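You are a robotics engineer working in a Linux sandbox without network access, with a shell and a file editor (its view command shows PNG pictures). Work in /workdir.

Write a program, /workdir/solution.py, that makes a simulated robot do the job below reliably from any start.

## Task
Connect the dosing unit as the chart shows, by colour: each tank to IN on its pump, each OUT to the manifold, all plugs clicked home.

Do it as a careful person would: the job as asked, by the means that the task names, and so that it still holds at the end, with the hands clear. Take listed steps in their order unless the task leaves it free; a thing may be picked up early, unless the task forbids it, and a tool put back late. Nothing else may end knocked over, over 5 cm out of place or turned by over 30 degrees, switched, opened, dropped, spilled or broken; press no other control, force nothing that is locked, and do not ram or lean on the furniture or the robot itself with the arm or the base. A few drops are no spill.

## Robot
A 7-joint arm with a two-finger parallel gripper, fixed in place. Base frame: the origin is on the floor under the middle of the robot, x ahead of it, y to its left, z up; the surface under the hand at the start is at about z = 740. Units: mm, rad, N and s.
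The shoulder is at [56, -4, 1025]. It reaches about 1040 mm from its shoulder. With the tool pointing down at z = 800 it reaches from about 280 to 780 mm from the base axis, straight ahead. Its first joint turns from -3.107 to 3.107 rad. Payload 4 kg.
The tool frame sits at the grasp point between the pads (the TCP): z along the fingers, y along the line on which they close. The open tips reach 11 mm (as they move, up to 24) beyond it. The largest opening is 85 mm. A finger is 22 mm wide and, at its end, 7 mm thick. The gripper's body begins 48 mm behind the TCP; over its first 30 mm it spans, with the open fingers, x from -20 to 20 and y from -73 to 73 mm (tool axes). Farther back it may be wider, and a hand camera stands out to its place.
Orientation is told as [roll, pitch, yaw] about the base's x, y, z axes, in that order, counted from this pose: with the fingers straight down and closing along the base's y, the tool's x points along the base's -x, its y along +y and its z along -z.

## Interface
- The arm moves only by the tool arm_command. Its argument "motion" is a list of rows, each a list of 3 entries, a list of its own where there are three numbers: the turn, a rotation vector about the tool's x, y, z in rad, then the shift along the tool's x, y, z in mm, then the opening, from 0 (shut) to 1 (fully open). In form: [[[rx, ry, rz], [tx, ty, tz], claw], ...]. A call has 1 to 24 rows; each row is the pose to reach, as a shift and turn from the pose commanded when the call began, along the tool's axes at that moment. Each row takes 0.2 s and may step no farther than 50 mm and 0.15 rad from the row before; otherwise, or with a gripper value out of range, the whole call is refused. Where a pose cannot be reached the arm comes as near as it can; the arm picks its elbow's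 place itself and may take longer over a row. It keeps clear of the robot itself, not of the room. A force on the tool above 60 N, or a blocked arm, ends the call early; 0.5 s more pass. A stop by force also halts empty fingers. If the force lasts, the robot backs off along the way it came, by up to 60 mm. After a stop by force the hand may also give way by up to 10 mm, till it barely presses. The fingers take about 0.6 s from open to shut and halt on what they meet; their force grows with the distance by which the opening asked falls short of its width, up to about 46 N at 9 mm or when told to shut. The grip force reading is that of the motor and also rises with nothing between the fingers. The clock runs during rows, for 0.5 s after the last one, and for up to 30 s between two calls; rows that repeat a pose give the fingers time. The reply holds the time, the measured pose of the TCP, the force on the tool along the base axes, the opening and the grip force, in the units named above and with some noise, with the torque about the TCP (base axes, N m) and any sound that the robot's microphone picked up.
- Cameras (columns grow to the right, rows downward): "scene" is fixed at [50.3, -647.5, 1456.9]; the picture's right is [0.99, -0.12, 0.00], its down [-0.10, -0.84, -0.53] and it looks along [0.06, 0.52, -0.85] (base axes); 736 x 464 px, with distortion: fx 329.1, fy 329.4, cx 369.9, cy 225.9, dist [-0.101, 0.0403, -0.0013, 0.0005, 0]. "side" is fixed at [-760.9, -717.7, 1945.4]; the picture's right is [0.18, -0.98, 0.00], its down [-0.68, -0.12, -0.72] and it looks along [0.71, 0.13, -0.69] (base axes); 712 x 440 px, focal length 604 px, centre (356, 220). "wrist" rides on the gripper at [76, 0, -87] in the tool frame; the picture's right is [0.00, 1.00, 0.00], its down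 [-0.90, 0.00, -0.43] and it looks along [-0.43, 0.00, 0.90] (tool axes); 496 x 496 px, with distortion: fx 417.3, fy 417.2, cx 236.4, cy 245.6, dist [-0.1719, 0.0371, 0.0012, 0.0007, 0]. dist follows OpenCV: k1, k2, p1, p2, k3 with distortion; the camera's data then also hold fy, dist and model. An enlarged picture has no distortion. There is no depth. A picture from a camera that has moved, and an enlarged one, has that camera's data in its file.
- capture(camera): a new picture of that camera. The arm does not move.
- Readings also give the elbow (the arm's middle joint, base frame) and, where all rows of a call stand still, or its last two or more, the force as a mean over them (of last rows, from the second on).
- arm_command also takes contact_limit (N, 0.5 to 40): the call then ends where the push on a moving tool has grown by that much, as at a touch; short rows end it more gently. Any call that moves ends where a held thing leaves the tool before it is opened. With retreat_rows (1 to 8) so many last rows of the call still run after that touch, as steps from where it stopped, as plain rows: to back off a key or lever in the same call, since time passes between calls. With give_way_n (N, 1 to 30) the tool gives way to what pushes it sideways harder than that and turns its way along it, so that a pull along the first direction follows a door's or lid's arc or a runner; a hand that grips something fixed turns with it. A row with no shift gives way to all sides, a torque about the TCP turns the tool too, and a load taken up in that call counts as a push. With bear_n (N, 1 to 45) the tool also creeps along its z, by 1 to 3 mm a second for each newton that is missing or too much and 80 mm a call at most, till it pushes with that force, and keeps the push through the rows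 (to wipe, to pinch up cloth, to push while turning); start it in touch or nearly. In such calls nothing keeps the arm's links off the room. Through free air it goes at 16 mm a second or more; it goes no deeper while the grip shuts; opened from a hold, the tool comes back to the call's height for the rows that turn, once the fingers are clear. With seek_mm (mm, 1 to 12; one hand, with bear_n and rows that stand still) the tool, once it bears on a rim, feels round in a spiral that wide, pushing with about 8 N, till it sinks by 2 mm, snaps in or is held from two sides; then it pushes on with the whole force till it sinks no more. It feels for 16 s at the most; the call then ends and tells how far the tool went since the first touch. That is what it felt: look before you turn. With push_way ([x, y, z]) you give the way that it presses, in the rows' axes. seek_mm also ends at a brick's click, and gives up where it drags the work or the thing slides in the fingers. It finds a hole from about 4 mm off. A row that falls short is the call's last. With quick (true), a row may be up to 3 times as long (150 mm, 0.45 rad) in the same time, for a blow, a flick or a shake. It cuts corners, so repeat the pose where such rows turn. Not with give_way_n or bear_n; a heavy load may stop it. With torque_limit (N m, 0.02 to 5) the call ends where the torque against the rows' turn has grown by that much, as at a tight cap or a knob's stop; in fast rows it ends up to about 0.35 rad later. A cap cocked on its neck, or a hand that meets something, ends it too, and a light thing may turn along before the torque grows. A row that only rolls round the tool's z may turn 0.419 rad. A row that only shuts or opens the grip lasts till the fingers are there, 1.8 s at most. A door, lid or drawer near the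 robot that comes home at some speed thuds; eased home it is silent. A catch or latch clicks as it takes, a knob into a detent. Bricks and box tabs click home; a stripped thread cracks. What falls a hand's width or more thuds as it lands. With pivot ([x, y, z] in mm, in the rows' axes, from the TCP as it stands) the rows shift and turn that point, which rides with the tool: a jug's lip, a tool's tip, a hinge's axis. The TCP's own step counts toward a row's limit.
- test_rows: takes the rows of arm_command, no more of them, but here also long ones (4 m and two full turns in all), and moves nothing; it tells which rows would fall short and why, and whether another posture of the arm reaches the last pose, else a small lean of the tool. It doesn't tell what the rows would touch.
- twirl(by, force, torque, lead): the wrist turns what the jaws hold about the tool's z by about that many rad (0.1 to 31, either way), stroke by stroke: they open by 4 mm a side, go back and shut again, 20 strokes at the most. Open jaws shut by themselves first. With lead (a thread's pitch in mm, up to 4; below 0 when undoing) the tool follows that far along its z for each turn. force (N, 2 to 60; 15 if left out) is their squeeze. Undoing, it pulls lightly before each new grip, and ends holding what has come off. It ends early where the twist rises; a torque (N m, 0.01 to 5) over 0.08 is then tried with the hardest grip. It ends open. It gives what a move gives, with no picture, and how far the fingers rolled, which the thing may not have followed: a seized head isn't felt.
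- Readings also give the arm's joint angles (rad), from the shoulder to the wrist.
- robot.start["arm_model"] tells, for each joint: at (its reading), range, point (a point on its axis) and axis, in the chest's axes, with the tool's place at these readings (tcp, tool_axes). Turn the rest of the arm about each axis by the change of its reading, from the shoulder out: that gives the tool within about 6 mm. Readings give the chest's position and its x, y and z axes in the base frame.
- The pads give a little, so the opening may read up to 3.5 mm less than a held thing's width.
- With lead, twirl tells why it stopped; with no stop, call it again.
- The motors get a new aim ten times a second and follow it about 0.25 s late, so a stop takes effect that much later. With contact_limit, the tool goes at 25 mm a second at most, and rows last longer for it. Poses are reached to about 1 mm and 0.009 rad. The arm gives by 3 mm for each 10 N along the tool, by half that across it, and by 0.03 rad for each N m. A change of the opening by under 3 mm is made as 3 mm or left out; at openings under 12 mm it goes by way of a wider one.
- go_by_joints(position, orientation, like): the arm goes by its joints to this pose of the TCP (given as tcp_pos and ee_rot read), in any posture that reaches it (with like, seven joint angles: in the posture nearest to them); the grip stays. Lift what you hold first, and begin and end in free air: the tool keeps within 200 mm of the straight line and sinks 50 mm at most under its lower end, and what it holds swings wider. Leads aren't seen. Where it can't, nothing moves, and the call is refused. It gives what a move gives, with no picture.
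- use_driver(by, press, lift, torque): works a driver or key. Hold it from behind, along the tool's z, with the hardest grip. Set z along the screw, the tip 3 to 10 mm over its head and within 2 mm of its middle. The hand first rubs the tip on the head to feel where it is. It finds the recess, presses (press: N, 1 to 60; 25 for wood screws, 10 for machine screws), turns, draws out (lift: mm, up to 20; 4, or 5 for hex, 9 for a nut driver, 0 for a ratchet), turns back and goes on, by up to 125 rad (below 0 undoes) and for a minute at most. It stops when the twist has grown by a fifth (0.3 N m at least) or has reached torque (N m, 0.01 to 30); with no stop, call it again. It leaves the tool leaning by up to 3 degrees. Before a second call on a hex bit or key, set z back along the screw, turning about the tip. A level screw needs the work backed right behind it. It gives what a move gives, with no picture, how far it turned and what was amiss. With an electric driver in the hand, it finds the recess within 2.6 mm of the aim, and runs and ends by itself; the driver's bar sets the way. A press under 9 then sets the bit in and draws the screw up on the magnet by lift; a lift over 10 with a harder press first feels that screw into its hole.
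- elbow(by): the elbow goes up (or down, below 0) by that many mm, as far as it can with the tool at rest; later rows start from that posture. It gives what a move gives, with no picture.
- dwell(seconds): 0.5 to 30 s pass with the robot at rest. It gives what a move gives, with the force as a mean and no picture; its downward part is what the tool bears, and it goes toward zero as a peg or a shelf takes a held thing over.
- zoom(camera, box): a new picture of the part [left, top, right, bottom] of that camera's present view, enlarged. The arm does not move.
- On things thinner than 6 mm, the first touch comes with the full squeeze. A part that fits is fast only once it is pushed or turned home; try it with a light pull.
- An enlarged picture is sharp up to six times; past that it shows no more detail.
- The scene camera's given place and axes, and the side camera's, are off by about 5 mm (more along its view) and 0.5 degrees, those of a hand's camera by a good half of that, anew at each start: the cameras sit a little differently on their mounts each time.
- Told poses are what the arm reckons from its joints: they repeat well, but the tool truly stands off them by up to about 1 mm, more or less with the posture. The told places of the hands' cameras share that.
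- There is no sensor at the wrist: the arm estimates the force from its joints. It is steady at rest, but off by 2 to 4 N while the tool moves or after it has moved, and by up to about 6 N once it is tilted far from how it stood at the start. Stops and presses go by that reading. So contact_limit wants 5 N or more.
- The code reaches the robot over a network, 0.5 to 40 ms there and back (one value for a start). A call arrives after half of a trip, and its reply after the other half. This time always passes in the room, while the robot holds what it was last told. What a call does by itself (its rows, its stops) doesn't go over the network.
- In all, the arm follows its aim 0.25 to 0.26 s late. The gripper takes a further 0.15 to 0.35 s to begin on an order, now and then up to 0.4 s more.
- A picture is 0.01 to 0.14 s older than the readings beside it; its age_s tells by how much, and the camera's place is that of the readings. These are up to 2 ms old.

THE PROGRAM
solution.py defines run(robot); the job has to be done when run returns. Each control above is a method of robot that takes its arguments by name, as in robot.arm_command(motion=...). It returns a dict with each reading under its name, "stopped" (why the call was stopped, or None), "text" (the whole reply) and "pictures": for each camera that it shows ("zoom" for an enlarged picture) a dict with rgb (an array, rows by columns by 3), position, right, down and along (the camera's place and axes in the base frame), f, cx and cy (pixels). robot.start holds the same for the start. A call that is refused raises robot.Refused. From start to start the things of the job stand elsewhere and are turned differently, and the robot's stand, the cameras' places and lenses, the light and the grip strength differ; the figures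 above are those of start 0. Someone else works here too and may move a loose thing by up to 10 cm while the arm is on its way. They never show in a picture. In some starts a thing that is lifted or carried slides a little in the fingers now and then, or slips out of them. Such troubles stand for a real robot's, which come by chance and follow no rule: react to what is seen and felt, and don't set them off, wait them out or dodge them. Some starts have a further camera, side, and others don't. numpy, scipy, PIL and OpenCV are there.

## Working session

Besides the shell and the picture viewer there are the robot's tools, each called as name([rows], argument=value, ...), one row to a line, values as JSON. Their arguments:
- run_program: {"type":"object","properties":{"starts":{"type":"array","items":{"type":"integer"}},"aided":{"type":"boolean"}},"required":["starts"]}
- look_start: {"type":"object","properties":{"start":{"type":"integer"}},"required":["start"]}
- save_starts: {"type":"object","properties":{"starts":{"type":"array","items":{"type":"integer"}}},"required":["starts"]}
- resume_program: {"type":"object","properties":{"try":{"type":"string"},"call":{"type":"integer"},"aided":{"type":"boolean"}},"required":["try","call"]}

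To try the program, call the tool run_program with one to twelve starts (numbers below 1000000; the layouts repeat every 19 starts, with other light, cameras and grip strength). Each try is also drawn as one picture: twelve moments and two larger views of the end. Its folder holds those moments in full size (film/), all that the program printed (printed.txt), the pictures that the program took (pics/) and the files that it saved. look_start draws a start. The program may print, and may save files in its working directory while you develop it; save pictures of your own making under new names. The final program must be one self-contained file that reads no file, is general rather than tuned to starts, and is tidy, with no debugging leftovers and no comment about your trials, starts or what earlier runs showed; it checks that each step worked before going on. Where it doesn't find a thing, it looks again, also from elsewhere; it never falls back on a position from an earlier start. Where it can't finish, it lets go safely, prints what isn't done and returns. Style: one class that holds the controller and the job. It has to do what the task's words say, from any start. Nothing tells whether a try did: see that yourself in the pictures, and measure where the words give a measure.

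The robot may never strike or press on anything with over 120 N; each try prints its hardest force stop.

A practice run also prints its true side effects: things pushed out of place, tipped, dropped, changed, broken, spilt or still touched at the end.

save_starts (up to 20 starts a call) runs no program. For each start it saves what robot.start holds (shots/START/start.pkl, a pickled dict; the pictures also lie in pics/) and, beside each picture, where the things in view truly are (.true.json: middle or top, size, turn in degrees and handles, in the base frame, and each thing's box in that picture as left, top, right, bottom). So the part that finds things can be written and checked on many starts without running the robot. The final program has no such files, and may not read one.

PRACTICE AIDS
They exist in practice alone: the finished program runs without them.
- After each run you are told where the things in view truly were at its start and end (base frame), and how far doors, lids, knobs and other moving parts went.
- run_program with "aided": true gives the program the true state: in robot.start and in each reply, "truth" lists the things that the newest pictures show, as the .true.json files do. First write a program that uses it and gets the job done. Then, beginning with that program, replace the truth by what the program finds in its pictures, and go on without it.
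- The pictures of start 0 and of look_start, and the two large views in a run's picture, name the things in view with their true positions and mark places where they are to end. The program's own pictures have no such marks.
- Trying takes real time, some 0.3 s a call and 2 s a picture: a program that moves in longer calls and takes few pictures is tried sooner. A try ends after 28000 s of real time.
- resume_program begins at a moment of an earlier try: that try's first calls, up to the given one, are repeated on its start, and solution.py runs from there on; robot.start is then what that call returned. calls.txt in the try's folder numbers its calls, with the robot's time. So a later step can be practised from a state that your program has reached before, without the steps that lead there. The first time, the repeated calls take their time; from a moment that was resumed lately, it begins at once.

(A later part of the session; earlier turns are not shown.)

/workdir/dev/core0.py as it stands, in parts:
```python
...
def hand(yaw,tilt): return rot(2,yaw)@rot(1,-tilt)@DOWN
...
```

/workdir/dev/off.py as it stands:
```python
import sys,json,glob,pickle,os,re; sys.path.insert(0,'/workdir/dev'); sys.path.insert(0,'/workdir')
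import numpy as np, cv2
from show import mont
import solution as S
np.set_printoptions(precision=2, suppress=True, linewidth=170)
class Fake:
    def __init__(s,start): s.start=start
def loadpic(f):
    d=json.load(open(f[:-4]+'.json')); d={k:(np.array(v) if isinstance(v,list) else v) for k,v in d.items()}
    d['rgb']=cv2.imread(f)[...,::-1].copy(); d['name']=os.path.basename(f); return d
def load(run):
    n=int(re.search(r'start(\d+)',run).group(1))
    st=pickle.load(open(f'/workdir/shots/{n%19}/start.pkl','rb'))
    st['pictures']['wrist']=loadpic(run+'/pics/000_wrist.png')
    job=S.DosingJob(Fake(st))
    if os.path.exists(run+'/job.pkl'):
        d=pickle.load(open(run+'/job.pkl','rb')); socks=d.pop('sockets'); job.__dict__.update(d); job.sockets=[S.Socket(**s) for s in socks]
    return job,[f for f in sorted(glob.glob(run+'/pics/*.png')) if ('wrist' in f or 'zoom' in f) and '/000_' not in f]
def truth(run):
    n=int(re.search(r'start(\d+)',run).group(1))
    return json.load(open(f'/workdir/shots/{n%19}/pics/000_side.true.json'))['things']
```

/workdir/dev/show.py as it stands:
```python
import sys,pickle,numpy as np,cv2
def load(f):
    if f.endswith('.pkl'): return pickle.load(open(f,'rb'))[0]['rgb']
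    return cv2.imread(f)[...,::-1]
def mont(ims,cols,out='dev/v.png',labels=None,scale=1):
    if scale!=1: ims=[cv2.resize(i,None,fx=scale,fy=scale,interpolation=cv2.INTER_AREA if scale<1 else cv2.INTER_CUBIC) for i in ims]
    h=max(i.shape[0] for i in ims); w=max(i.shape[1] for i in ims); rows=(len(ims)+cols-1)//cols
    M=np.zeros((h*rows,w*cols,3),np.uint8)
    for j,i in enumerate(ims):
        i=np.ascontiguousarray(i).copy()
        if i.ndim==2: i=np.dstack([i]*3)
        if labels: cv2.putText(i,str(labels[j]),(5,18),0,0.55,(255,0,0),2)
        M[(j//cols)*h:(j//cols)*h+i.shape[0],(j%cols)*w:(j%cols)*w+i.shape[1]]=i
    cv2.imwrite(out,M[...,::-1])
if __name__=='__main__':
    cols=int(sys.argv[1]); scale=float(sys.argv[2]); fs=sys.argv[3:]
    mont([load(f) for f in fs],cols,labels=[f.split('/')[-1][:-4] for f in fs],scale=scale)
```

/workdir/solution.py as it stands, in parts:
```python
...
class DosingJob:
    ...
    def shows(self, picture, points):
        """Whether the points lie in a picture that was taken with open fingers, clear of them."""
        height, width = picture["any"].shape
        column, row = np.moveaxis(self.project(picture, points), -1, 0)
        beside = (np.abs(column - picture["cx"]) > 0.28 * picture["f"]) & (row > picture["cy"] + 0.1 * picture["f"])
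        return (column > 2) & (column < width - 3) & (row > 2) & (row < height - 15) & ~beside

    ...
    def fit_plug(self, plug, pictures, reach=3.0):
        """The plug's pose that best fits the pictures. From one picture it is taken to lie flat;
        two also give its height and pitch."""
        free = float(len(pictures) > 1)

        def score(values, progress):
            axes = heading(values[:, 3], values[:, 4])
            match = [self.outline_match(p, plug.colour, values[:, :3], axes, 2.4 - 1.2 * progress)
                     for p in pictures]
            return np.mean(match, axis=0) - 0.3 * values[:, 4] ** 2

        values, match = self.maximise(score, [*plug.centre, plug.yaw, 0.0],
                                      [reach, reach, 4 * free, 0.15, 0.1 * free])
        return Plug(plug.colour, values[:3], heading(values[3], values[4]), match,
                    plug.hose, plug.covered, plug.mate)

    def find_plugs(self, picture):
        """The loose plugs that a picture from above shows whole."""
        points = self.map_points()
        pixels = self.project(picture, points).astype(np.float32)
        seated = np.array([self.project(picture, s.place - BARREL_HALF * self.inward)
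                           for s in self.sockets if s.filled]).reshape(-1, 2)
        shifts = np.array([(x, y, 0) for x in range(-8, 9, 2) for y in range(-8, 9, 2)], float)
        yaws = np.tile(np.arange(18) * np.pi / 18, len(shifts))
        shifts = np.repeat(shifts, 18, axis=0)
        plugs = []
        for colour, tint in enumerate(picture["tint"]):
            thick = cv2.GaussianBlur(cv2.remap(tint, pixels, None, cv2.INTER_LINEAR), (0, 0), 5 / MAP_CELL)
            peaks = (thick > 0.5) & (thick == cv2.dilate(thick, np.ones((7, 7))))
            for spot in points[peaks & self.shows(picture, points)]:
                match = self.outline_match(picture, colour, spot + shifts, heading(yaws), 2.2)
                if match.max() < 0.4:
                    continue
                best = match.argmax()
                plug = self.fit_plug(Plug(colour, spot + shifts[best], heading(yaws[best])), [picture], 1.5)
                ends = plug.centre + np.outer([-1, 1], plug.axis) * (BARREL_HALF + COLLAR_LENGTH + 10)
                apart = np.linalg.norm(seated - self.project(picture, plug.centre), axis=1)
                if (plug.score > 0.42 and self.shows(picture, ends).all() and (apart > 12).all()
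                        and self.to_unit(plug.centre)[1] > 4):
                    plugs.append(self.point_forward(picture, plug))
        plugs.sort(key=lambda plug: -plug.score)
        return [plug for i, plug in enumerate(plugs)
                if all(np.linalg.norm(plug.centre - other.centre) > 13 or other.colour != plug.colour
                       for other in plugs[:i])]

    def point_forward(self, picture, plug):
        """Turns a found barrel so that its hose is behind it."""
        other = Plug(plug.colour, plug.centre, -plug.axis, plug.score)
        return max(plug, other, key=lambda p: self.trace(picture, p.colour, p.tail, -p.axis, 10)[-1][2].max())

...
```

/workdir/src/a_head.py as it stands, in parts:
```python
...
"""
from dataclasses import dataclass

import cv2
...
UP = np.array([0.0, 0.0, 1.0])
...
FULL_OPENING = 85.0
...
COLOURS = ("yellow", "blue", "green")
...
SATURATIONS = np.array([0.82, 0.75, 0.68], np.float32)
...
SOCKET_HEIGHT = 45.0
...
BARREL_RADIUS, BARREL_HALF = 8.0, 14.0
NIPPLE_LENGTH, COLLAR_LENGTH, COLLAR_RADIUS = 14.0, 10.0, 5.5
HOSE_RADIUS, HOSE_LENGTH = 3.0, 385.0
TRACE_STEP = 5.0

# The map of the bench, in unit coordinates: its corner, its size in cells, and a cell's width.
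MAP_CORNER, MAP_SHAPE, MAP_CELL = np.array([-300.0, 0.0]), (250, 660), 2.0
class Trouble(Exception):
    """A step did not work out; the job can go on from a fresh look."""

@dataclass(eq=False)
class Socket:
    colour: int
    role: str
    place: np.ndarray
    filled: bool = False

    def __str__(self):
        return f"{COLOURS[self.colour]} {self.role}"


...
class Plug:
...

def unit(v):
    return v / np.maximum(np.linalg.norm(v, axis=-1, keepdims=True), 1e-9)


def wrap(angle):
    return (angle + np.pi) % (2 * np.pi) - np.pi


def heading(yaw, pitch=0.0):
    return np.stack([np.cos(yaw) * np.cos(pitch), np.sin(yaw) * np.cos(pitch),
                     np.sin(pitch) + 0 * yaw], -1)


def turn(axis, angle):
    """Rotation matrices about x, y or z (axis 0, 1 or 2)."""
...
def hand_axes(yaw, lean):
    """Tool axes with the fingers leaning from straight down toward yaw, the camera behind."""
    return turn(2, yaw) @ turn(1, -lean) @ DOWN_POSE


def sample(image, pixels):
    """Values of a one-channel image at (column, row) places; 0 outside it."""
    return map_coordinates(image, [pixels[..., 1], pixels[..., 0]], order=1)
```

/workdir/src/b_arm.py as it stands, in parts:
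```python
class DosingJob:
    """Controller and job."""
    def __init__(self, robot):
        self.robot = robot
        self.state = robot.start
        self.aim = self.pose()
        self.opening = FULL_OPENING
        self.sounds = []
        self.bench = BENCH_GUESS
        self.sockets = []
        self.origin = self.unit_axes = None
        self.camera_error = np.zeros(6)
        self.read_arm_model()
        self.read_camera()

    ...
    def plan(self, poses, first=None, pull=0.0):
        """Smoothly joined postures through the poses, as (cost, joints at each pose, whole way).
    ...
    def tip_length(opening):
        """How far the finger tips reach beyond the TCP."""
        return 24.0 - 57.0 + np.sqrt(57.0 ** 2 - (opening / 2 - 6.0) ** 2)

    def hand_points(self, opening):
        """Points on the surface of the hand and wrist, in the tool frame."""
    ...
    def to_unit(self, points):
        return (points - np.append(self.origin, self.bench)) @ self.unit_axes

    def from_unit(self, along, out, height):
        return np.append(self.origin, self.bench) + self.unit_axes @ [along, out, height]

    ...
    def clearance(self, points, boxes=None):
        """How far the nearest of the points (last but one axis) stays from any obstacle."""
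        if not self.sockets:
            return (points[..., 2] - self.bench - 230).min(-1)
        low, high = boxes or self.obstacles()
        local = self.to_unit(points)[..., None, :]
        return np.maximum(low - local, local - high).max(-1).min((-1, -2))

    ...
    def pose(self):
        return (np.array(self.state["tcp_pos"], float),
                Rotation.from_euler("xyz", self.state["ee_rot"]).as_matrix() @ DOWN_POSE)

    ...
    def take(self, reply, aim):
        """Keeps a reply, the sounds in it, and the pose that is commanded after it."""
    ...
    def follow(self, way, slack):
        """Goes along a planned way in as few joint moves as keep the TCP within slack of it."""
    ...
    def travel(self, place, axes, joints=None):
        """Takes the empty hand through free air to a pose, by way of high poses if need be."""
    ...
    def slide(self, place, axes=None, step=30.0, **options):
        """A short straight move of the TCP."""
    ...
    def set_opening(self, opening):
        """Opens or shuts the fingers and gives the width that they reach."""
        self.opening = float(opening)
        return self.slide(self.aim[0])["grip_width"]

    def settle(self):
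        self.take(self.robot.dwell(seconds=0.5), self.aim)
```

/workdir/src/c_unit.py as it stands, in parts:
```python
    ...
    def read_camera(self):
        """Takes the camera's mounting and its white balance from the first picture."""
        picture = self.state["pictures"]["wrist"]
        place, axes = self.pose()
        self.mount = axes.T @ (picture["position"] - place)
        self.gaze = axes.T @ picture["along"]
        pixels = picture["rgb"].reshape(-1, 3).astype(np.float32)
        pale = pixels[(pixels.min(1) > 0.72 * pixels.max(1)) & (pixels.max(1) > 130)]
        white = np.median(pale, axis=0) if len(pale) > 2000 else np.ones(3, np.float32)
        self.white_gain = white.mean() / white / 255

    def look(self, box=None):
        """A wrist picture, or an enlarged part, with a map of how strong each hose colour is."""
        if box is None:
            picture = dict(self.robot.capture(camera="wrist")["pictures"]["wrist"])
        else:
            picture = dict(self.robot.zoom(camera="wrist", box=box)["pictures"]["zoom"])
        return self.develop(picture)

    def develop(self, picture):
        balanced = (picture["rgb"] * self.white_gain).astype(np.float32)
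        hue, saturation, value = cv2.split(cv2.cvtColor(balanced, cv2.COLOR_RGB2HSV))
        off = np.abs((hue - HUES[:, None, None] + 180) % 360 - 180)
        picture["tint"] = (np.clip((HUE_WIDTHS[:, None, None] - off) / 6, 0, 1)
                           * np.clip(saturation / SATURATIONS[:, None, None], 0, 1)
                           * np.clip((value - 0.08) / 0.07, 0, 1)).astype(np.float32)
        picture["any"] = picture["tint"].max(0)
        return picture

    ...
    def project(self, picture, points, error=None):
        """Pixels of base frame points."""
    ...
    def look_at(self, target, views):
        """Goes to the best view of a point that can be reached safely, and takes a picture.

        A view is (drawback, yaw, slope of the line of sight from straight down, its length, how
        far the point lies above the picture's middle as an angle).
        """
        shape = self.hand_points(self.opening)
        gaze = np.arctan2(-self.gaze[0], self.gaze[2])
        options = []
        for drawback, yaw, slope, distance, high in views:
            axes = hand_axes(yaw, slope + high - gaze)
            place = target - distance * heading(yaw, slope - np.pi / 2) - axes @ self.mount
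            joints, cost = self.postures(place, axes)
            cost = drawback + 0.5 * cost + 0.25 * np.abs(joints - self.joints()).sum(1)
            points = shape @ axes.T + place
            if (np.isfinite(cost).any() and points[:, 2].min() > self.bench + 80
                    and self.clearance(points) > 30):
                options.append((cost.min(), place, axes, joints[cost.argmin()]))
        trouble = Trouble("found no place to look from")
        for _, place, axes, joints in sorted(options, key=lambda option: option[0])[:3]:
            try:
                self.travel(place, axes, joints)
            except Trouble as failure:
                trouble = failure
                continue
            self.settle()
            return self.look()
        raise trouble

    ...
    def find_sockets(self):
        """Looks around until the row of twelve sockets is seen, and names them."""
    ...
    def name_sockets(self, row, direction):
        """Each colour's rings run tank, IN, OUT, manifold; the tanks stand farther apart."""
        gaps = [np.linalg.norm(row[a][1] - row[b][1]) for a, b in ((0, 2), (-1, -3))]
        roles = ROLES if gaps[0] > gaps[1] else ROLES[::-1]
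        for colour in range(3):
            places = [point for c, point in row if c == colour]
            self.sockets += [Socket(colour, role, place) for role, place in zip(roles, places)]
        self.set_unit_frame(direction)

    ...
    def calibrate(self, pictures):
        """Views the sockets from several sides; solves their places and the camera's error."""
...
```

View /workdir/dev/v.png

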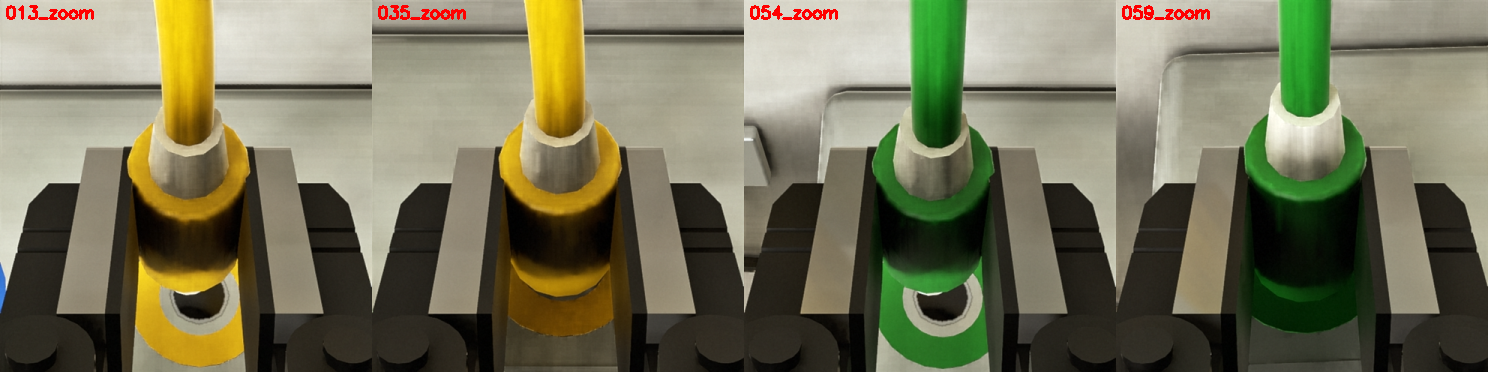

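```bash
cd /workdir && python3 - <<'E'
s=open('src/a_head.py').read()
s=s.replace("HOSE_RADIUS, HOSE_LENGTH = 3.0, 385.0","HOSE_RADIUS, HOSE_LENGTH = 3.0, 402.0")
s=s.replace('''# The map of the bench''','''# A plug is taken with the hand leaning, so that the hand later stays clear of the unit. The
# fingers' lowest corner then lies behind and under the barrel's middle.
LEAN, GRIP_BACK, GRIP_LOW = np.radians(32.0), 11.0, 7.3
FINGER_HALF, FINGER_THICKNESS = 11.0, 7.0
BARREL_OPENING, HOSE_OPENING = 28.0, 18.0
CARRY_HEIGHT = 82.0
SEAT_TOLERANCE = 1.3

# The map of the bench''')
s=s.replace('''def unit(v):''','''@dataclass(eq=False)
class Grip:
    place: np.ndarray
    axes: np.ndarray
    opening: float
    width: float


def unit(v):''')
s=s.replace('''    filled: bool = False
''','''    filled: bool = False
    partner: "Socket" = None
''')
open('src/a_head.py','w').write(s)
s=open('src/b_arm.py').read()
s=s.replace('''        self.camera_error = np.zeros(6)
''','''        self.camera_error = np.zeros(6)
        self.setbacks = []
''')
open('src/b_arm.py','w').write(s)
s=open('src/c_unit.py').read()
s=s.replace('''        shape = self.hand_points(self.opening)
        gaze =''','''        shape = self.hand_points(FULL_OPENING)
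        gaze =''')
s=s.replace('''            self.settle()
            return self.look()''','''            self.set_opening(FULL_OPENING)
            return self.look()''')
s=s.replace('''            self.sockets += [Socket(colour, role, place) for role, place in zip(roles, places)]
''','''            four = [Socket(colour, role, place) for role, place in zip(roles, places)]
            for i, socket in enumerate(four):
                socket.partner = four[i ^ 1]
            self.sockets += four
''')
s=s.replace('''                           * np.clip(saturation / SATURATIONS[:, None, None], 0, 1)''','''                           * np.clip((saturation - 0.15) / (SATURATIONS[:, None, None] - 0.15), 0, 1)''')
open('src/c_unit.py','w').write(s)
E
cat > src/d_see.py <<'E'
    # ------------------------------------------------------------------ finding plugs and hoses

    def shows(self, picture, points):
        """Whether the points lie in a picture that was taken with open fingers, clear of them."""
        height, width = picture["any"].shape
        column, row = np.moveaxis(self.project(picture, points), -1, 0)
        behind_finger = ((np.abs(column - picture["cx"]) > 0.26 * picture["f"])
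                         & (row > picture["cy"] + 0.1 * picture["f"]))
        return (column > 2) & (column < width - 3) & (row > 2) & (row < height - 15) & ~behind_finger

    def map_points(self):
        rows, columns = np.indices(MAP_SHAPE)
        local = np.dstack([np.dstack([columns, rows]) * MAP_CELL + MAP_CORNER,
                           np.full(MAP_SHAPE, BARREL_RADIUS)])
        return local @ self.unit_axes.T + np.append(self.origin, self.bench)

    def edge_steps(self, picture, colour, edges, outward, margin):
        """How much the colour drops across edge points; under another hose a point counts less."""
        inside = self.project(picture, edges - margin * outward)
        own = sample(picture["tint"][colour], inside)
        beyond = sample(picture["tint"][colour], self.project(picture, edges + margin * outward))
        return own - beyond + 0.4 * (sample(picture["any"], inside) - own)

    def sight_frame(self, picture, centres, axes):
        """For plugs in a picture: the cosine between axis and line of sight, the way across the
        plug, the way from its axis to the side that faces the camera, and its axis as seen."""
        sight = unit(centres - self.camera(picture)[0])
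        side = unit(np.cross(axes, sight))
        return ((axes * sight).sum(1)[:, None, None], side[:, None], np.cross(axes, side)[:, None],
                np.cross(sight, side)[:, None])

    def outline_match(self, picture, colour, centres, axes, margin):
        """How well barrels of these poses match a picture: colour inside, none outside."""
        slant, side, top, ahead = self.sight_frame(picture, centres, axes)
        centres, axes = centres[:, None], axes[:, None]
        lengths = np.linspace(-0.8, 0.8, 6)[:, None] * BARREL_HALF
        across = np.array([-0.85, -0.75, -0.45, 0.0, 0.45, 0.75, 0.85])[:, None]
        bulge = np.sqrt(1 - across ** 2)
        edges, outward, weights = [], [], []
        for sign in (-1, 1):
            edges += [centres + lengths * axes + sign * BARREL_RADIUS * side,
                      centres + sign * BARREL_HALF * axes
                      + BARREL_RADIUS * (across * side + sign * np.sign(slant) * bulge * top)]
            outward += [sign * side + 0 * lengths,
                        unit(np.abs(slant) * across * side + sign * bulge * ahead)]
            hidden = (sign * slant[:, 0] < -0.25) & (np.abs(across.T) < 0.7)
            weights += [np.ones((len(centres), len(lengths))), np.where(hidden, 0.0, 0.8)]
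        edges, outward, weights = (np.concatenate(v, 1) for v in (edges, outward, weights))
        return (self.edge_steps(picture, colour, edges, outward, margin) * weights).sum(1) / weights.sum(1)

    def rear_match(self, picture, colour, centres, axes, margin, front=True):
        """How well plugs of these poses match a close picture from behind: at the foot of the
        collar, the end of the hose and, with front, the barrel's far rim."""
        slant, side, top, ahead = self.sight_frame(picture, centres, axes)
        arcs = [(-BARREL_HALF, COLLAR_RADIUS, -1, np.linspace(-1.45, 1.45, 13)),
                (-BARREL_HALF - COLLAR_LENGTH, HOSE_RADIUS, 1, np.linspace(-0.9, 0.9, 7)),
                (BARREL_HALF - 0.5, BARREL_RADIUS - 0.1, 1, np.linspace(-0.8, 0.8, 9))]
        edges, outward = [], []
        for length, radius, sign, angles in arcs[:2 + front]:
            across, bulge = np.sin(angles)[:, None], np.cos(angles)[:, None]
            edges.append((centres + length * axes)[:, None] + radius * (across * side + bulge * top))
            outward.append(sign * unit(slant * across * side + bulge * ahead))
        return self.edge_steps(picture, colour, np.concatenate(edges, 1), np.concatenate(outward, 1),
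                               margin).mean(1)

    @staticmethod
    def maximise(score, start, spread, rounds=9, count=160):
        """Random search that narrows in on the best values. The score function gets rows of values
        and how far the search is (0 to 1)."""
        random = np.random.default_rng(0)
        middle, shape = np.array(start, float), np.diag(np.square(spread, dtype=float))
        for progress in np.linspace(0, 1, rounds):
            trials = np.vstack([middle, random.multivariate_normal(middle, shape, count)])
            best = trials[np.argsort(-score(trials, progress))[:count // 8]]
            shape = 0.7 * (best - middle).T @ (best - middle) / len(best) + 0.15 * shape
            middle = best.mean(0)
        return middle

    def fit_plug(self, plug, pictures, reach):
        """The plug's pose that best fits the pictures. From one picture it is taken to lie flat;
        two also give its height and pitch. Its score is that of the worse picture."""
        free = float(len(pictures) > 1)

        def matches(values, margin):
            axes = heading(values[:, 3], values[:, 4])
            return np.array([self.outline_match(picture, plug.colour, values[:, :3], axes, margin)
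                             for picture in pictures])

        values = self.maximise(
            lambda v, progress: matches(v, 2.4 - 1.4 * progress).mean(0) - 0.3 * v[:, 4] ** 2,
            [*plug.centre, plug.yaw, 0.0], [reach, reach, 4 * free, 0.15, 0.1 * free], rounds=10)
        return replace(plug, centre=values[:3], axis=heading(values[3], values[4]),
                       score=matches(values[None], 2.2).min())

    def find_plugs(self, picture):
        """The loose plugs that a picture from above shows whole."""
        points = self.map_points()
        pixels, shown = self.project(picture, points).astype(np.float32), self.shows(picture, points)
        seated = np.array([self.on_bench(picture, s.place - BARREL_HALF * self.inward)
                           for s in self.sockets if s.filled]).reshape(-1, 3)
        shifts = np.array([(x, y, 0) for x in range(-8, 9, 2) for y in range(-8, 9, 2)], float)
        yaws = np.tile(np.arange(18) * np.pi / 18, len(shifts))
        shifts = np.repeat(shifts, 18, axis=0)
        plugs = []
        for colour, tint in enumerate(picture["tint"]):
            thick = cv2.GaussianBlur(cv2.remap(tint, pixels, None, cv2.INTER_LINEAR), (0, 0), 5 / MAP_CELL)
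            for spot in points[shown & (thick > 0.45) & (thick == cv2.dilate(thick, np.ones((7, 7))))]:
                match = self.outline_match(picture, colour, spot + shifts, heading(yaws), 2.2)
                best = match.argmax()
                if match[best] < 0.4:
                    continue
                plug = self.fit_plug(Plug(colour, spot + shifts[best], heading(yaws[best])), [picture], 1.5)
                around = plug.centre + 36 * heading(plug.yaw + np.array([-0.3, 0.3, np.pi - 0.3, np.pi + 0.3]))
                if (plug.score > 0.52 and self.shows(picture, around).all()
                        and (np.linalg.norm(seated - plug.centre, axis=1) > 14).all()
                        and self.to_unit(plug.centre)[1] > 4):
                    plugs.append(self.point_forward(picture, plug))
        return self.distinct(sorted(plugs, key=lambda plug: -plug.score))

    @staticmethod
    def distinct(plugs):
        """The plugs without those that repeat an earlier one."""
        return [plug for i, plug in enumerate(plugs)
                if all(np.linalg.norm(plug.centre - other.centre) > 13 or other.colour != plug.colour
                       for other in plugs[:i])]

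    def on_bench(self, picture, point, height=BARREL_RADIUS):
        """Where a raised point seems to lie in a picture, were it this high over the bench."""
        eye = self.camera(picture)[0]
        return eye + (point - eye) * (self.bench + height - eye[2]) / (point[2] - eye[2])

    def point_forward(self, picture, plug):
        """Turns a found barrel so that its hose is behind it."""
        return max(plug, replace(plug, axis=-plug.axis),
                   key=lambda p: self.trace(picture, p, 12)[-1][2].max())

    def trace(self, picture, plug, steps):
        """Beam search along a plug's hose. For each step it gives the places, headings and scores
        of the best tracks, and for each track the one of the step before that it goes on from."""
        turns = np.linspace(-0.32, 0.32, 11)
        places = (self.on_bench(picture, plug.tail, HOSE_RADIUS + 1)
                  + np.outer([-2, 0, 2], np.cross(UP, plug.axis)))
        yaws, scores, bends = np.full(3, plug.yaw + np.pi), np.zeros(3), np.zeros(3)
        layers = [(places, yaws, scores, np.arange(3))]
        for _ in range(steps):
            parents = np.repeat(np.arange(len(yaws)), len(turns))
            change = np.tile(turns, len(yaws))
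            yaws = yaws[parents] + change
            places = places[parents] + TRACE_STEP * heading(yaws)
            probes = places[:, None] + heading(yaws + np.pi / 2)[:, None] * [[-1.6], [0], [1.6]]
            pixels = self.project(picture, probes)
            own = sample(picture["tint"][plug.colour], pixels).mean(1)
            other = sample(picture["any"], pixels).mean(1) - own
            gain = np.where(self.shows(picture, places), 2.2 * own + 1.4 * other - 1.0, -0.1)
            scores = scores[parents] + gain - 3 * change ** 2 - 4 * (change - bends[parents]) ** 2
            order = np.argsort(-scores)[:1500]
            cells = np.round(np.column_stack([places[order, :2] / 2.5, yaws[order] / 0.13]))
            keep = order[np.sort(np.unique(cells @ [1e8, 1e4, 1], return_index=True)[1])[:260]]
            places, yaws, scores, bends = places[keep], yaws[keep], scores[keep], change[keep]
            layers.append((places, yaws, scores, parents[keep]))
        return layers

    @staticmethod
    def track(layers, index=None):
        """The points of one track of a beam search, by default the best one."""
        index = layers[-1][2].argmax() if index is None else index
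        points = []
        for places, _, _, parents in reversed(layers):
            points.append(places[index])
            index = parents[index]
        return np.array(points[::-1])

    def seated_plug(self, socket):
        return Plug(socket.colour, socket.place - BARREL_HALF * self.inward, self.inward)

    def joins(self, picture, plug, ends):
        """For each end that the plug's hose can be followed to: (score, plug, end, hose)."""
        layers = self.trace(picture, plug, int(HOSE_LENGTH / TRACE_STEP) + 8)
        found = []
        for end in ends:
            other = self.seated_plug(end) if isinstance(end, Socket) else end
            tail = self.on_bench(picture, other.tail, HOSE_RADIUS + 1)
            best = (-np.inf, 0, 0)
            for step in range(len(layers) - 20, len(layers)):
                places, yaws, scores, _ = layers[step]
                total = (scores - (np.linalg.norm(places - tail, axis=1) / 3) ** 2
                         - 6 * wrap(yaws - other.yaw) ** 2) / step
                total -= ((step * TRACE_STEP - HOSE_LENGTH) / 70) ** 2
                best = max(best, (total.max(), step, total.argmax()))
            if best[0] > 0.25:
                found.append((best[0], plug, end, self.track(layers[:best[1] + 1], best[2])))
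        return found

    def pair_up(self, plugs, pictures):
        """Gives each plug its hose and what is at its other end: a plug or a filled socket."""
        for colour in range(3):
            own = [plug for plug in plugs if plug.colour == colour]
            sockets = [s for s in self.sockets if s.colour == colour]
            ends = own + [s for s in sockets if s.filled and not s.partner.filled]
            found = [(*join, picture) for plug in own for picture in pictures
                     if self.shows(picture, plug.tail)
                     for join in self.joins(picture, plug, [end for end in ends if end is not plug])]
            for _, plug, end, hose, picture in sorted(found, key=lambda join: -join[0]):
                if plug in ends and end in ends:
                    ends = [other for other in ends if other not in (plug, end)]
                    pixels = self.project(picture, hose)
                    covered = (sample(picture["any"], pixels) - sample(picture["tint"][colour], pixels)).sum()
                    plug.mate, plug.hose, plug.covered = end, hose, covered
                    if end in own:
                        end.mate, end.hose, end.covered = plug, hose[::-1], covered
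            if len(ends) == 2 and len(own) == sum(not s.filled for s in sockets):
                for plug, end in (ends, ends[::-1]):
                    if plug in own:
                        plug.mate = end

    def look_down(self, target, distance):
        """A picture from as nearly straight above the target as the arm can take."""
        return self.look_at(target, [(2 * abs(side) + 4 * slope + 6 * (1 - share), self.facing + side,
                                      slope, share * distance, 0.1)
                                     for side in (0, -0.3, 0.3, -0.7, 0.7)
                                     for slope in (0.0, 0.12, 0.24, 0.36, 0.5)
                                     for share in (1, 0.9, 0.8)])

    def survey(self, thorough):
        """Views the bench in front of the unit and gives the loose plugs and the pictures. It ends
        as soon as the free end of a half connected hose is found."""
        length = max(self.to_unit(socket.place)[0] for socket in self.sockets)
        here = self.to_unit(self.pose()[0])[0]
        stations = sorted((self.from_unit(length / 2 + offset, 150, 0) for offset in (-270, 0, 270)),
                          key=lambda target: abs(self.to_unit(target)[0] - here))
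        if thorough:
            stations += [self.from_unit(length / 2 + offset, out, 0) for offset, out in
                         ((-500, 150), (-400, 280), (-135, 220), (135, 220), (400, 280), (500, 150))]
        sightings, pictures, plugs = [], [], []
        for target in stations:
            try:
                picture = self.look_down(target, 500)
            except Trouble:
                continue
            pictures.append(picture)
            eye = self.camera(picture)[0]
            sightings += [(np.linalg.norm(plug.centre[:2] - eye[:2]), plug) for plug in self.find_plugs(picture)]
            plugs = [replace(plug) for plug in
                     self.distinct([plug for _, plug in sorted(sightings, key=lambda seen: seen[0])])]
            self.pair_up(plugs, pictures)
            if any(isinstance(plug.mate, Socket) for plug in plugs) and not thorough:
                break
        return plugs, pictures

    def inspect(self, plug):
        """Looks at a plug from straight above; gives it anew, the other plugs and the picture."""
        picture = self.look_down(plug.centre, 330)
        plugs = self.find_plugs(picture)
        same = [p for p in plugs if p.colour == plug.colour and np.linalg.norm(p.centre - plug.centre) < 15]
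        if not same:
            raise Trouble("a plug is no longer where it was seen")
        found = replace(plug, centre=same[0].centre, axis=same[0].axis, score=same[0].score)
        return found, [p for p in plugs if p is not same[0]], picture

    def zoom_on(self, point, reach):
        """An enlarged picture of what lies within reach of a point."""
        place, axes = self.pose()
        camera = dict(self.lens, position=place + axes @ self.mount,
                      **{name: axes @ way for name, way in self.camera_axes.items()})
        half = self.lens["f"] * reach / np.linalg.norm(point - camera["position"])
        middle = np.clip(self.project(camera, point), half, self.picture_size - half)
        return self.look([int(edge) for edge in (*(middle - half), *(middle + half))])

    def seat_gap(self, picture, socket):
        """How far a plug in the socket stands out from its home; None where none is seen."""
        gaps = np.arange(-2.0, NIPPLE_LENGTH, 0.2)
        centres = socket.place - np.outer(BARREL_HALF + gaps, self.inward)
        axes = np.tile(self.inward, (len(gaps), 1))
        match = np.max([self.rear_match(picture, socket.colour, centres + shift * self.unit_axes[:, 0],
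                                        axes, 0.8, front=False) for shift in np.arange(-1.5, 1.6, 0.5)], axis=0)
        best = match > match.max() - 0.08
        return np.median(gaps[best]) if match.max() > 0.4 else None

E
cat > src/e_job.py <<'E'
    # ------------------------------------------------------------------ taking hold

    def grip_at(self, point, yaw, lean, width):
        """The grip whose lowest finger edge is at the bench, or level with a raised point's
        underside."""
        axes = hand_axes(yaw, lean)
        corner = np.append(point[:2], max(point[2] - GRIP_LOW, self.bench + 0.7))
        opening = BARREL_OPENING if width > 2 * HOSE_RADIUS else HOSE_OPENING
        place = corner - axes @ [FINGER_HALF * np.sign(lean), 0, self.tip_length(width)]
        return Grip(place, axes, opening, width)

    def plug_grip(self, plug):
        """The grip with which a plug can be put in."""
        return self.grip_at(plug.centre - GRIP_BACK * heading(plug.yaw), plug.yaw, LEAN, 2 * BARREL_RADIUS)

    def crowding(self, grip, picture, others):
        """The area, in square mm, that hoses and other plugs take of the fingers' way."""
        gaps = np.arange(grip.width / 2 + 3, grip.opening / 2 + FINGER_THICKNESS + 2, 1.5)
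        shape = np.array([(x, side * y, self.tip_length(grip.width))
                          for x in np.arange(-15, 15.1, 1.5) for y in gaps for side in (-1, 1)])
        points = shape @ grip.axes.T + grip.place
        points = points[points[:, 2] < points[:, 2].min() + 12] * [1, 1, 0] + (self.bench + 5) * UP
        taken = sample(picture["any"], self.project(picture, points)) > 0.45
        for other in others:
            offsets = (points - other.centre)[:, :2]
            along = np.clip(offsets @ other.axis[:2], -BARREL_HALF - COLLAR_LENGTH, BARREL_HALF + NIPPLE_LENGTH)
            taken |= np.linalg.norm(offsets - np.outer(along, other.axis[:2]), axis=1) < COLLAR_RADIUS
        return taken.sum() * 1.5 ** 2

    def is_pinned(self, plug, picture):
        """Whether another hose crosses the front part of a plug."""
        side = np.cross(UP, plug.axis)
        points = np.array([plug.centre + along * plug.axis + across * side
                           for along in np.arange(0, BARREL_HALF + NIPPLE_LENGTH, 2.0) for across in (-12, 12)])
        taken = sample(picture["any"], self.project(picture, points)).reshape(-1, 2) > 0.45
        return bool(taken.any(0).all())

    def hand_fits(self, place, axes, opening):
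        return self.clearance(self.hand_points(opening) @ axes.T + place) > 4

    def take_hold(self, grip):
        """Lowers the open fingers till they touch, shuts them and checks the width."""
        self.slide(grip.place + 9 * UP, grip.axes, step=5, contact_limit=10)
        for _ in range(2):
            self.slide(grip.place - 4 * UP, grip.axes, step=1.5, contact_limit=7)
            rest = self.pose()[0][2] - grip.place[2]
            if rest < 2.5:
                break
        if rest > 10:
            raise Trouble("the fingers came down on something")
        self.slide(grip.place + (rest + 1.0) * UP, grip.axes)
        width = self.set_opening(0.0)
        if not grip.width - 3.5 < width < grip.width + 1.5:
            raise Trouble(f"the fingers shut to {width:.1f} mm instead of {grip.width:.0f} mm")

    def let_go(self, opening):
        """Opens the fingers and draws them back and up."""
        self.set_opening(opening)
        place, axes = self.aim
        self.slide(place - 35 * axes[:, 2] + 10 * UP, step=12)

    def put_down(self):
        """After a setback: lays down what the fingers may hold, and lifts the hand."""
        place, axes = self.pose()
        self.aim = place, axes
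        if self.opening == 0:
            tips = place + axes[:, 2] * self.tip_length(2 * BARREL_RADIUS)
            _, out, height = self.to_unit(tips)
            if self.state["grip_width"] > 3 and height > 12:
                place = place + self.unit_axes[:, 1] * max(0.0, 90 - out)
                self.slide(place, step=5, contact_limit=30)
                self.slide(self.aim[0] - (height - 9) * UP, step=5, contact_limit=8)
            self.let_go(max(self.state["grip_width"] + 10, HOSE_OPENING))
        elif self.to_unit(place)[2] < 110:
            self.let_go(self.opening)

    # ------------------------------------------------------------------ putting a plug in

    def held_at(self, grip, plug):
        """A plug's middle and axis in the tool frame of a grip."""
        return grip.axes.T @ (plug.centre - grip.place), grip.axes.T @ heading(plug.yaw)

    def pose_for(self, held, socket, out, up=0.0):
        """The hand's pose that holds the plug on the socket's axis, so far out from home and up."""
        centre, axis = held
        lean = np.clip(np.arctan2(axis[2], -axis[0]), LEAN - 0.12, LEAN + 0.15)
        axes = hand_axes(self.facing, lean)
        tip = centre + (BARREL_HALF + NIPPLE_LENGTH) * axis
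        return socket.place + (NIPPLE_LENGTH - out) * self.inward + up * UP - axes @ tip, axes

    def route(self, plug, socket, pinned=False):
        """The planned way that takes a plug from the bench into its socket, or None."""
        grip = self.plug_grip(plug)
        if not self.hand_fits(grip.place, grip.axes, grip.opening):
            return None
        held = self.held_at(grip, plug)
        freed = grip.place + 3 * UP - heading(plug.yaw) * (35.0 if pinned else 0.0)
        lifted = (freed + (CARRY_HEIGHT - BARREL_RADIUS) * UP
                  + self.unit_axes[:, 1] * max(0.0, 70 - self.to_unit(plug.centre)[1]))
        return self.plan([(grip.place + 40 * UP, grip.axes), (freed, grip.axes), (lifted, grip.axes),
                          self.pose_for(held, socket, 60, CARRY_HEIGHT - SOCKET_HEIGHT),
                          self.pose_for(held, socket, 42, 31), self.pose_for(held, socket, 0)], pull=0.05)

    def carry(self, poses):
        """Takes what is held through the poses."""
        found = self.plan([self.aim] + poses, first=self.joints())
        if found is None:
            raise Trouble("found no way for the arm")
        self.follow(found[2], 8.0)

    def measure_held(self, held, colour):
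        """Finds from a close picture how the plug lies in the fingers."""
        self.settle()
        place, axes = self.pose()
        centre, axis = place + axes @ held[0], axes @ held[1]
        picture = self.zoom_on(centre - 4 * axis, 32)
        side = axes[:, 1]
        top = np.cross(axis, side)

        def poses(values):
            return (centre + values[:, :3] @ [axis, top, side],
                    unit(axis + values[:, 3:] @ [top, side]))

        def score(values, progress):
            return (self.rear_match(picture, colour, *poses(values), 1.5 - 1.1 * progress)
                    - ((values / [60, 60, 12, 3, 0.3]) ** 2).sum(1))

        fits = np.array([self.maximise(score, [0, rise, 0, pitch, 0], [3, 2.5, 0.5, 0.08, 0.01], rounds=12)
                         for rise, pitch in ((0, 0), (-5, 0), (5, 0), (0, -0.2), (0, 0.2))])
        best = fits[[score(fits, 1.0).argmax()]]
        if score(best, 0.7)[0] < 0.4:
            raise Trouble("the plug is not seen in the fingers")
        if best[0, 0] < -6 or abs(best[0, 3]) > 0.22:
            raise Trouble("the plug has slid too far in the fingers")
        centre, axis = poses(best)
        return axes.T @ (centre[0] - place), axes.T @ axis[0]

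    def push_home(self, held, socket, force, seek):
        """Presses the held plug into the socket; tells whether it went home."""
        axes = self.aim[1]
        heard = len(self.sounds)
        reply = self.robot.arm_command(motion=[[[0, 0, 0], [0, 0, 0], 0.0]] * 3, bear_n=force, seek_mm=seek,
                                       push_way=(axes.T @ self.inward).tolist(), pivot=held[0].tolist())
        self.take(reply, self.pose())
        self.aim = self.pose()
        gap = (self.pose_for(held, socket, 0)[0] - self.aim[0]) @ self.inward
        return "snap" in " ".join(self.sounds[heard:]) and gap < 6 or gap < 0.5

    def insert(self, held, socket):
        """Brings the held plug to the socket and pushes it home, in a few tries."""
        for force, seek in ((42, 4), (45, 7), (45, 10)):
            held = self.measure_held(held, socket.colour)
            self.slide(*self.pose_for(held, socket, NIPPLE_LENGTH + 14), step=10)
            self.slide(*self.pose_for(held, socket, NIPPLE_LENGTH + 4), step=5)
            self.slide(*self.pose_for(held, socket, 2), step=1.5, contact_limit=8)
            if self.push_home(held, socket, force, seek):
                return
            self.slide(self.aim[0] - 26 * self.inward, step=3)
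            self.slide(*self.pose_for(held, socket, 42, 31), step=10)
        raise Trouble(f"the plug would not go into {socket}")

    def connect(self, plug, socket, picture, route):
        """Takes a plug from the bench and puts it into the socket."""
        _, joints, way = route
        self.set_opening(BARREL_OPENING)
        self.travel(*way[0][0], joints[0])
        self.settle()
        seen = self.fit_plug(plug, [picture, self.look()], 2.5)
        if seen.score < 0.4 or np.linalg.norm((seen.centre - plug.centre)[:2]) > 8:
            raise Trouble("a plug is no longer where it was seen")
        grip = self.plug_grip(seen)
        held = self.held_at(grip, seen)
        self.slide(grip.place + 30 * UP, grip.axes)
        self.take_hold(grip)
        freed = self.aim[0] + 3 * UP - heading(plug.yaw) * (35.0 if self.is_pinned(plug, picture) else 0.0)
        self.slide(freed, step=10)
        lifted = (freed + (CARRY_HEIGHT - BARREL_RADIUS) * UP
                  + self.unit_axes[:, 1] * max(0.0, 70 - self.to_unit(plug.centre)[1]))
        self.carry([(lifted, grip.axes), self.pose_for(held, socket, 60, CARRY_HEIGHT - SOCKET_HEIGHT),
                    self.pose_for(held, socket, 42, 31)])
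        self.insert(held, socket)
        socket.filled = True
        self.let_go(BARREL_OPENING)
        self.check_seat(socket)

    def check_seat(self, socket):
        self.settle()
        gap = self.seat_gap(self.zoom_on(socket.place - 28 * self.inward, 32), socket)
        return gap

    # ------------------------------------------------------------------ moving a plug to a better place

    def free_room(self, plug, others, pictures):
        """A map of the distance to the nearest hose or plug, this plug and its hose left out."""
        points = self.map_points()
        taken, nearest = np.ones(MAP_SHAPE, bool), np.full(MAP_SHAPE, np.inf)
        for picture in pictures:
            away = np.linalg.norm((points - self.camera(picture)[0])[..., :2], axis=-1)
            better = self.shows(picture, points) & (away < nearest)
            nearest[better] = away[better]
            taken[better] = sample(picture["any"], self.project(picture, points[better])) > 0.45
        taken = taken.astype(np.uint8)

        def draw(line, value, width):
            cells = (self.to_unit(np.array(line))[:, :2] - MAP_CORNER) / MAP_CELL
            cv2.polylines(taken, [np.round(cells).astype(np.int32)], False, value, int(width / MAP_CELL))

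        draw([plug.centre + BARREL_HALF * plug.axis, plug.tail], 0, 22)
        if plug.hose is not None:
            draw(plug.hose[:len(plug.hose) // 2], 0, 12)
        for other in others:
            draw([other.centre + (BARREL_HALF + NIPPLE_LENGTH) * other.axis, other.tail], 1, 10)
        return cv2.distanceTransform(1 - taken, cv2.DIST_L2, 5) * MAP_CELL

    def good_spots(self, plug, socket, room):
        """Poses on the bench, the best first, from which the plug can be taken to its socket."""
        start, goal = self.to_unit(plug.centre), self.to_unit(socket.place)
        along, out, yaw = (grid.ravel() for grid in np.meshgrid(
            start[0] + np.arange(-200, 201, 10), np.arange(60, 251, 10),
            self.facing + np.radians(np.arange(-60, 61, 15))))
        centres = (np.column_stack([along, out, np.full(len(out), BARREL_RADIUS)]) @ self.unit_axes.T
                   + np.append(self.origin, self.bench))
        axes = heading(yaw)
        line = centres[:, None] + axes[:, None] * [[-30], [-12], [0], [20]]
        gaps = (sample(room, (self.to_unit(line)[..., :2] - MAP_CORNER) / MAP_CELL) + [12, 0, 4, 14]).min(1)
        wrists = centres + (self.lengths[2] + 24) * heading(yaw + np.pi, np.pi / 2 - LEAN)
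        span = np.linalg.norm(wrists - self.shoulder, axis=1)
        cost = (np.maximum(0, 42 - gaps) / 6 + np.maximum(0, 28 - gaps) / 2
                + np.hypot(along - start[0], out - start[1]) / 120 + np.abs(along - goal[0]) / 400
                + wrap(yaw - plug.yaw) ** 2 + 0.5 * (yaw - self.facing) ** 2
                + np.maximum(0, 300 - span) / 15 + np.maximum(0, 85 - out) / 20
                + np.maximum(0, np.abs(along - 357) - 420) / 10 + self.reluctance(centres))
        if isinstance(plug.mate, Socket):
            slack = HOSE_LENGTH - np.linalg.norm(centres - 24 * axes - self.seated_plug(plug.mate).tail, axis=1)
            cost += np.maximum(0, 110 - slack) / 8
        spots = []
        for i in np.argsort(cost)[:250]:
            spot = Plug(plug.colour, centres[i], axes[i], -cost[i])
            if (all(np.linalg.norm(spot.centre - s.centre) > 25 or abs(spot.yaw - s.yaw) > 0.4 for s in spots)
                    and self.route(spot, socket)):
                spots.append(spot)
                if len(spots) == 5:
                    break
        return spots

    def reluctance(self, points):
        """A cost for points near which something has gone wrong before."""
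        return sum(0.8 * (np.linalg.norm((points - place)[..., :2], axis=-1) < 14) for place in self.setbacks)

    def spare_grips(self, plug, others, picture):
        """Grips on a plug's barrel or its hose, the best first."""
        holds = [(0.0, plug.centre + shift * plug.axis, plug.yaw, 2 * BARREL_RADIUS) for shift in (-9, -3, 3, 9)]
        hose = self.track(self.trace(picture, plug, 34))
        for i in range(3, len(hose) - 2):
            way = hose[i - 2] - hose[i + 2]
            holds.append((0.3 + i / 12, hose[i], np.arctan2(way[1], way[0]), 2 * HOSE_RADIUS))
        grips = []
        for drawback, point, yaw, width in holds:
            own = sample(picture["tint"][plug.colour], self.project(picture, point[None]))[0]
            for facing in (yaw, yaw + np.pi):
                for lean in (0.0, 0.35, -0.35):
                    grip = self.grip_at(point, facing, lean, width)
                    if self.hand_fits(grip.place, grip.axes, grip.opening):
                        grips.append((drawback + abs(lean) + 0.1 * abs(wrap(facing - self.facing))
                                      + 3 * (own < 0.5) + self.reluctance(point)
                                      + min(self.crowding(grip, picture, others), 60) / 12, point, grip))
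        return sorted(grips, key=lambda option: option[0])

    def relocate(self, plug, socket, others, pictures):
        """Moves a plug that cannot be taken as it lies to a free spot."""
        picture = pictures[-1]
        spots = self.good_spots(plug, socket, self.free_room(plug, others, pictures))
        grips = self.spare_grips(plug, others, picture)[:25]
        pinned = self.is_pinned(plug, picture)
        for _, point, grip, spot in sorted(((cost - spot.score, point, grip, spot) for cost, point, grip in grips
                                            for spot in spots), key=lambda option: option[0]):
            swivel = turn(2, wrap(spot.yaw - plug.yaw))
            drop = spot.centre + swivel @ (grip.place - plug.centre) + UP, swivel @ grip.axes
            if not self.hand_fits(*drop, grip.opening):
                continue
            back = 45.0 if pinned or grip.width < BARREL_RADIUS else 0.0
            freed = grip.place + 3 * UP - back * heading(plug.yaw)
            poses = [(grip.place + 40 * UP, grip.axes), (freed, grip.axes), (freed + 50 * UP, grip.axes),
                     (drop[0] + 50 * UP, drop[1]), (drop[0] + 12 * UP, drop[1])]
            found = self.plan(poses, pull=0.05)
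            if found and all(self.hand_fits(*pose, grip.opening) for pose, _ in found[2]):
                break
        else:
            raise Trouble("found no way to move a plug")
        self.setbacks.append(point)
        self.set_opening(grip.opening)
        self.travel(*poses[0], found[1][0])
        self.take_hold(grip)
        self.slide(poses[1][0], step=10)
        self.carry(poses[2:])
        self.slide(*drop, step=2, contact_limit=7)
        self.let_go(grip.opening)

    # ------------------------------------------------------------------ the job

    def choices(self, plugs, pictures):
        """What could be done next, as (cost, plug, socket)."""
        begun = {s.colour for s in self.sockets if s.filled and not s.partner.filled}
        for plug in plugs:
            picture = min(pictures, key=lambda p: np.linalg.norm((self.camera(p)[0] - plug.centre)[:2]))
            others = [other for other in plugs if other is not plug]
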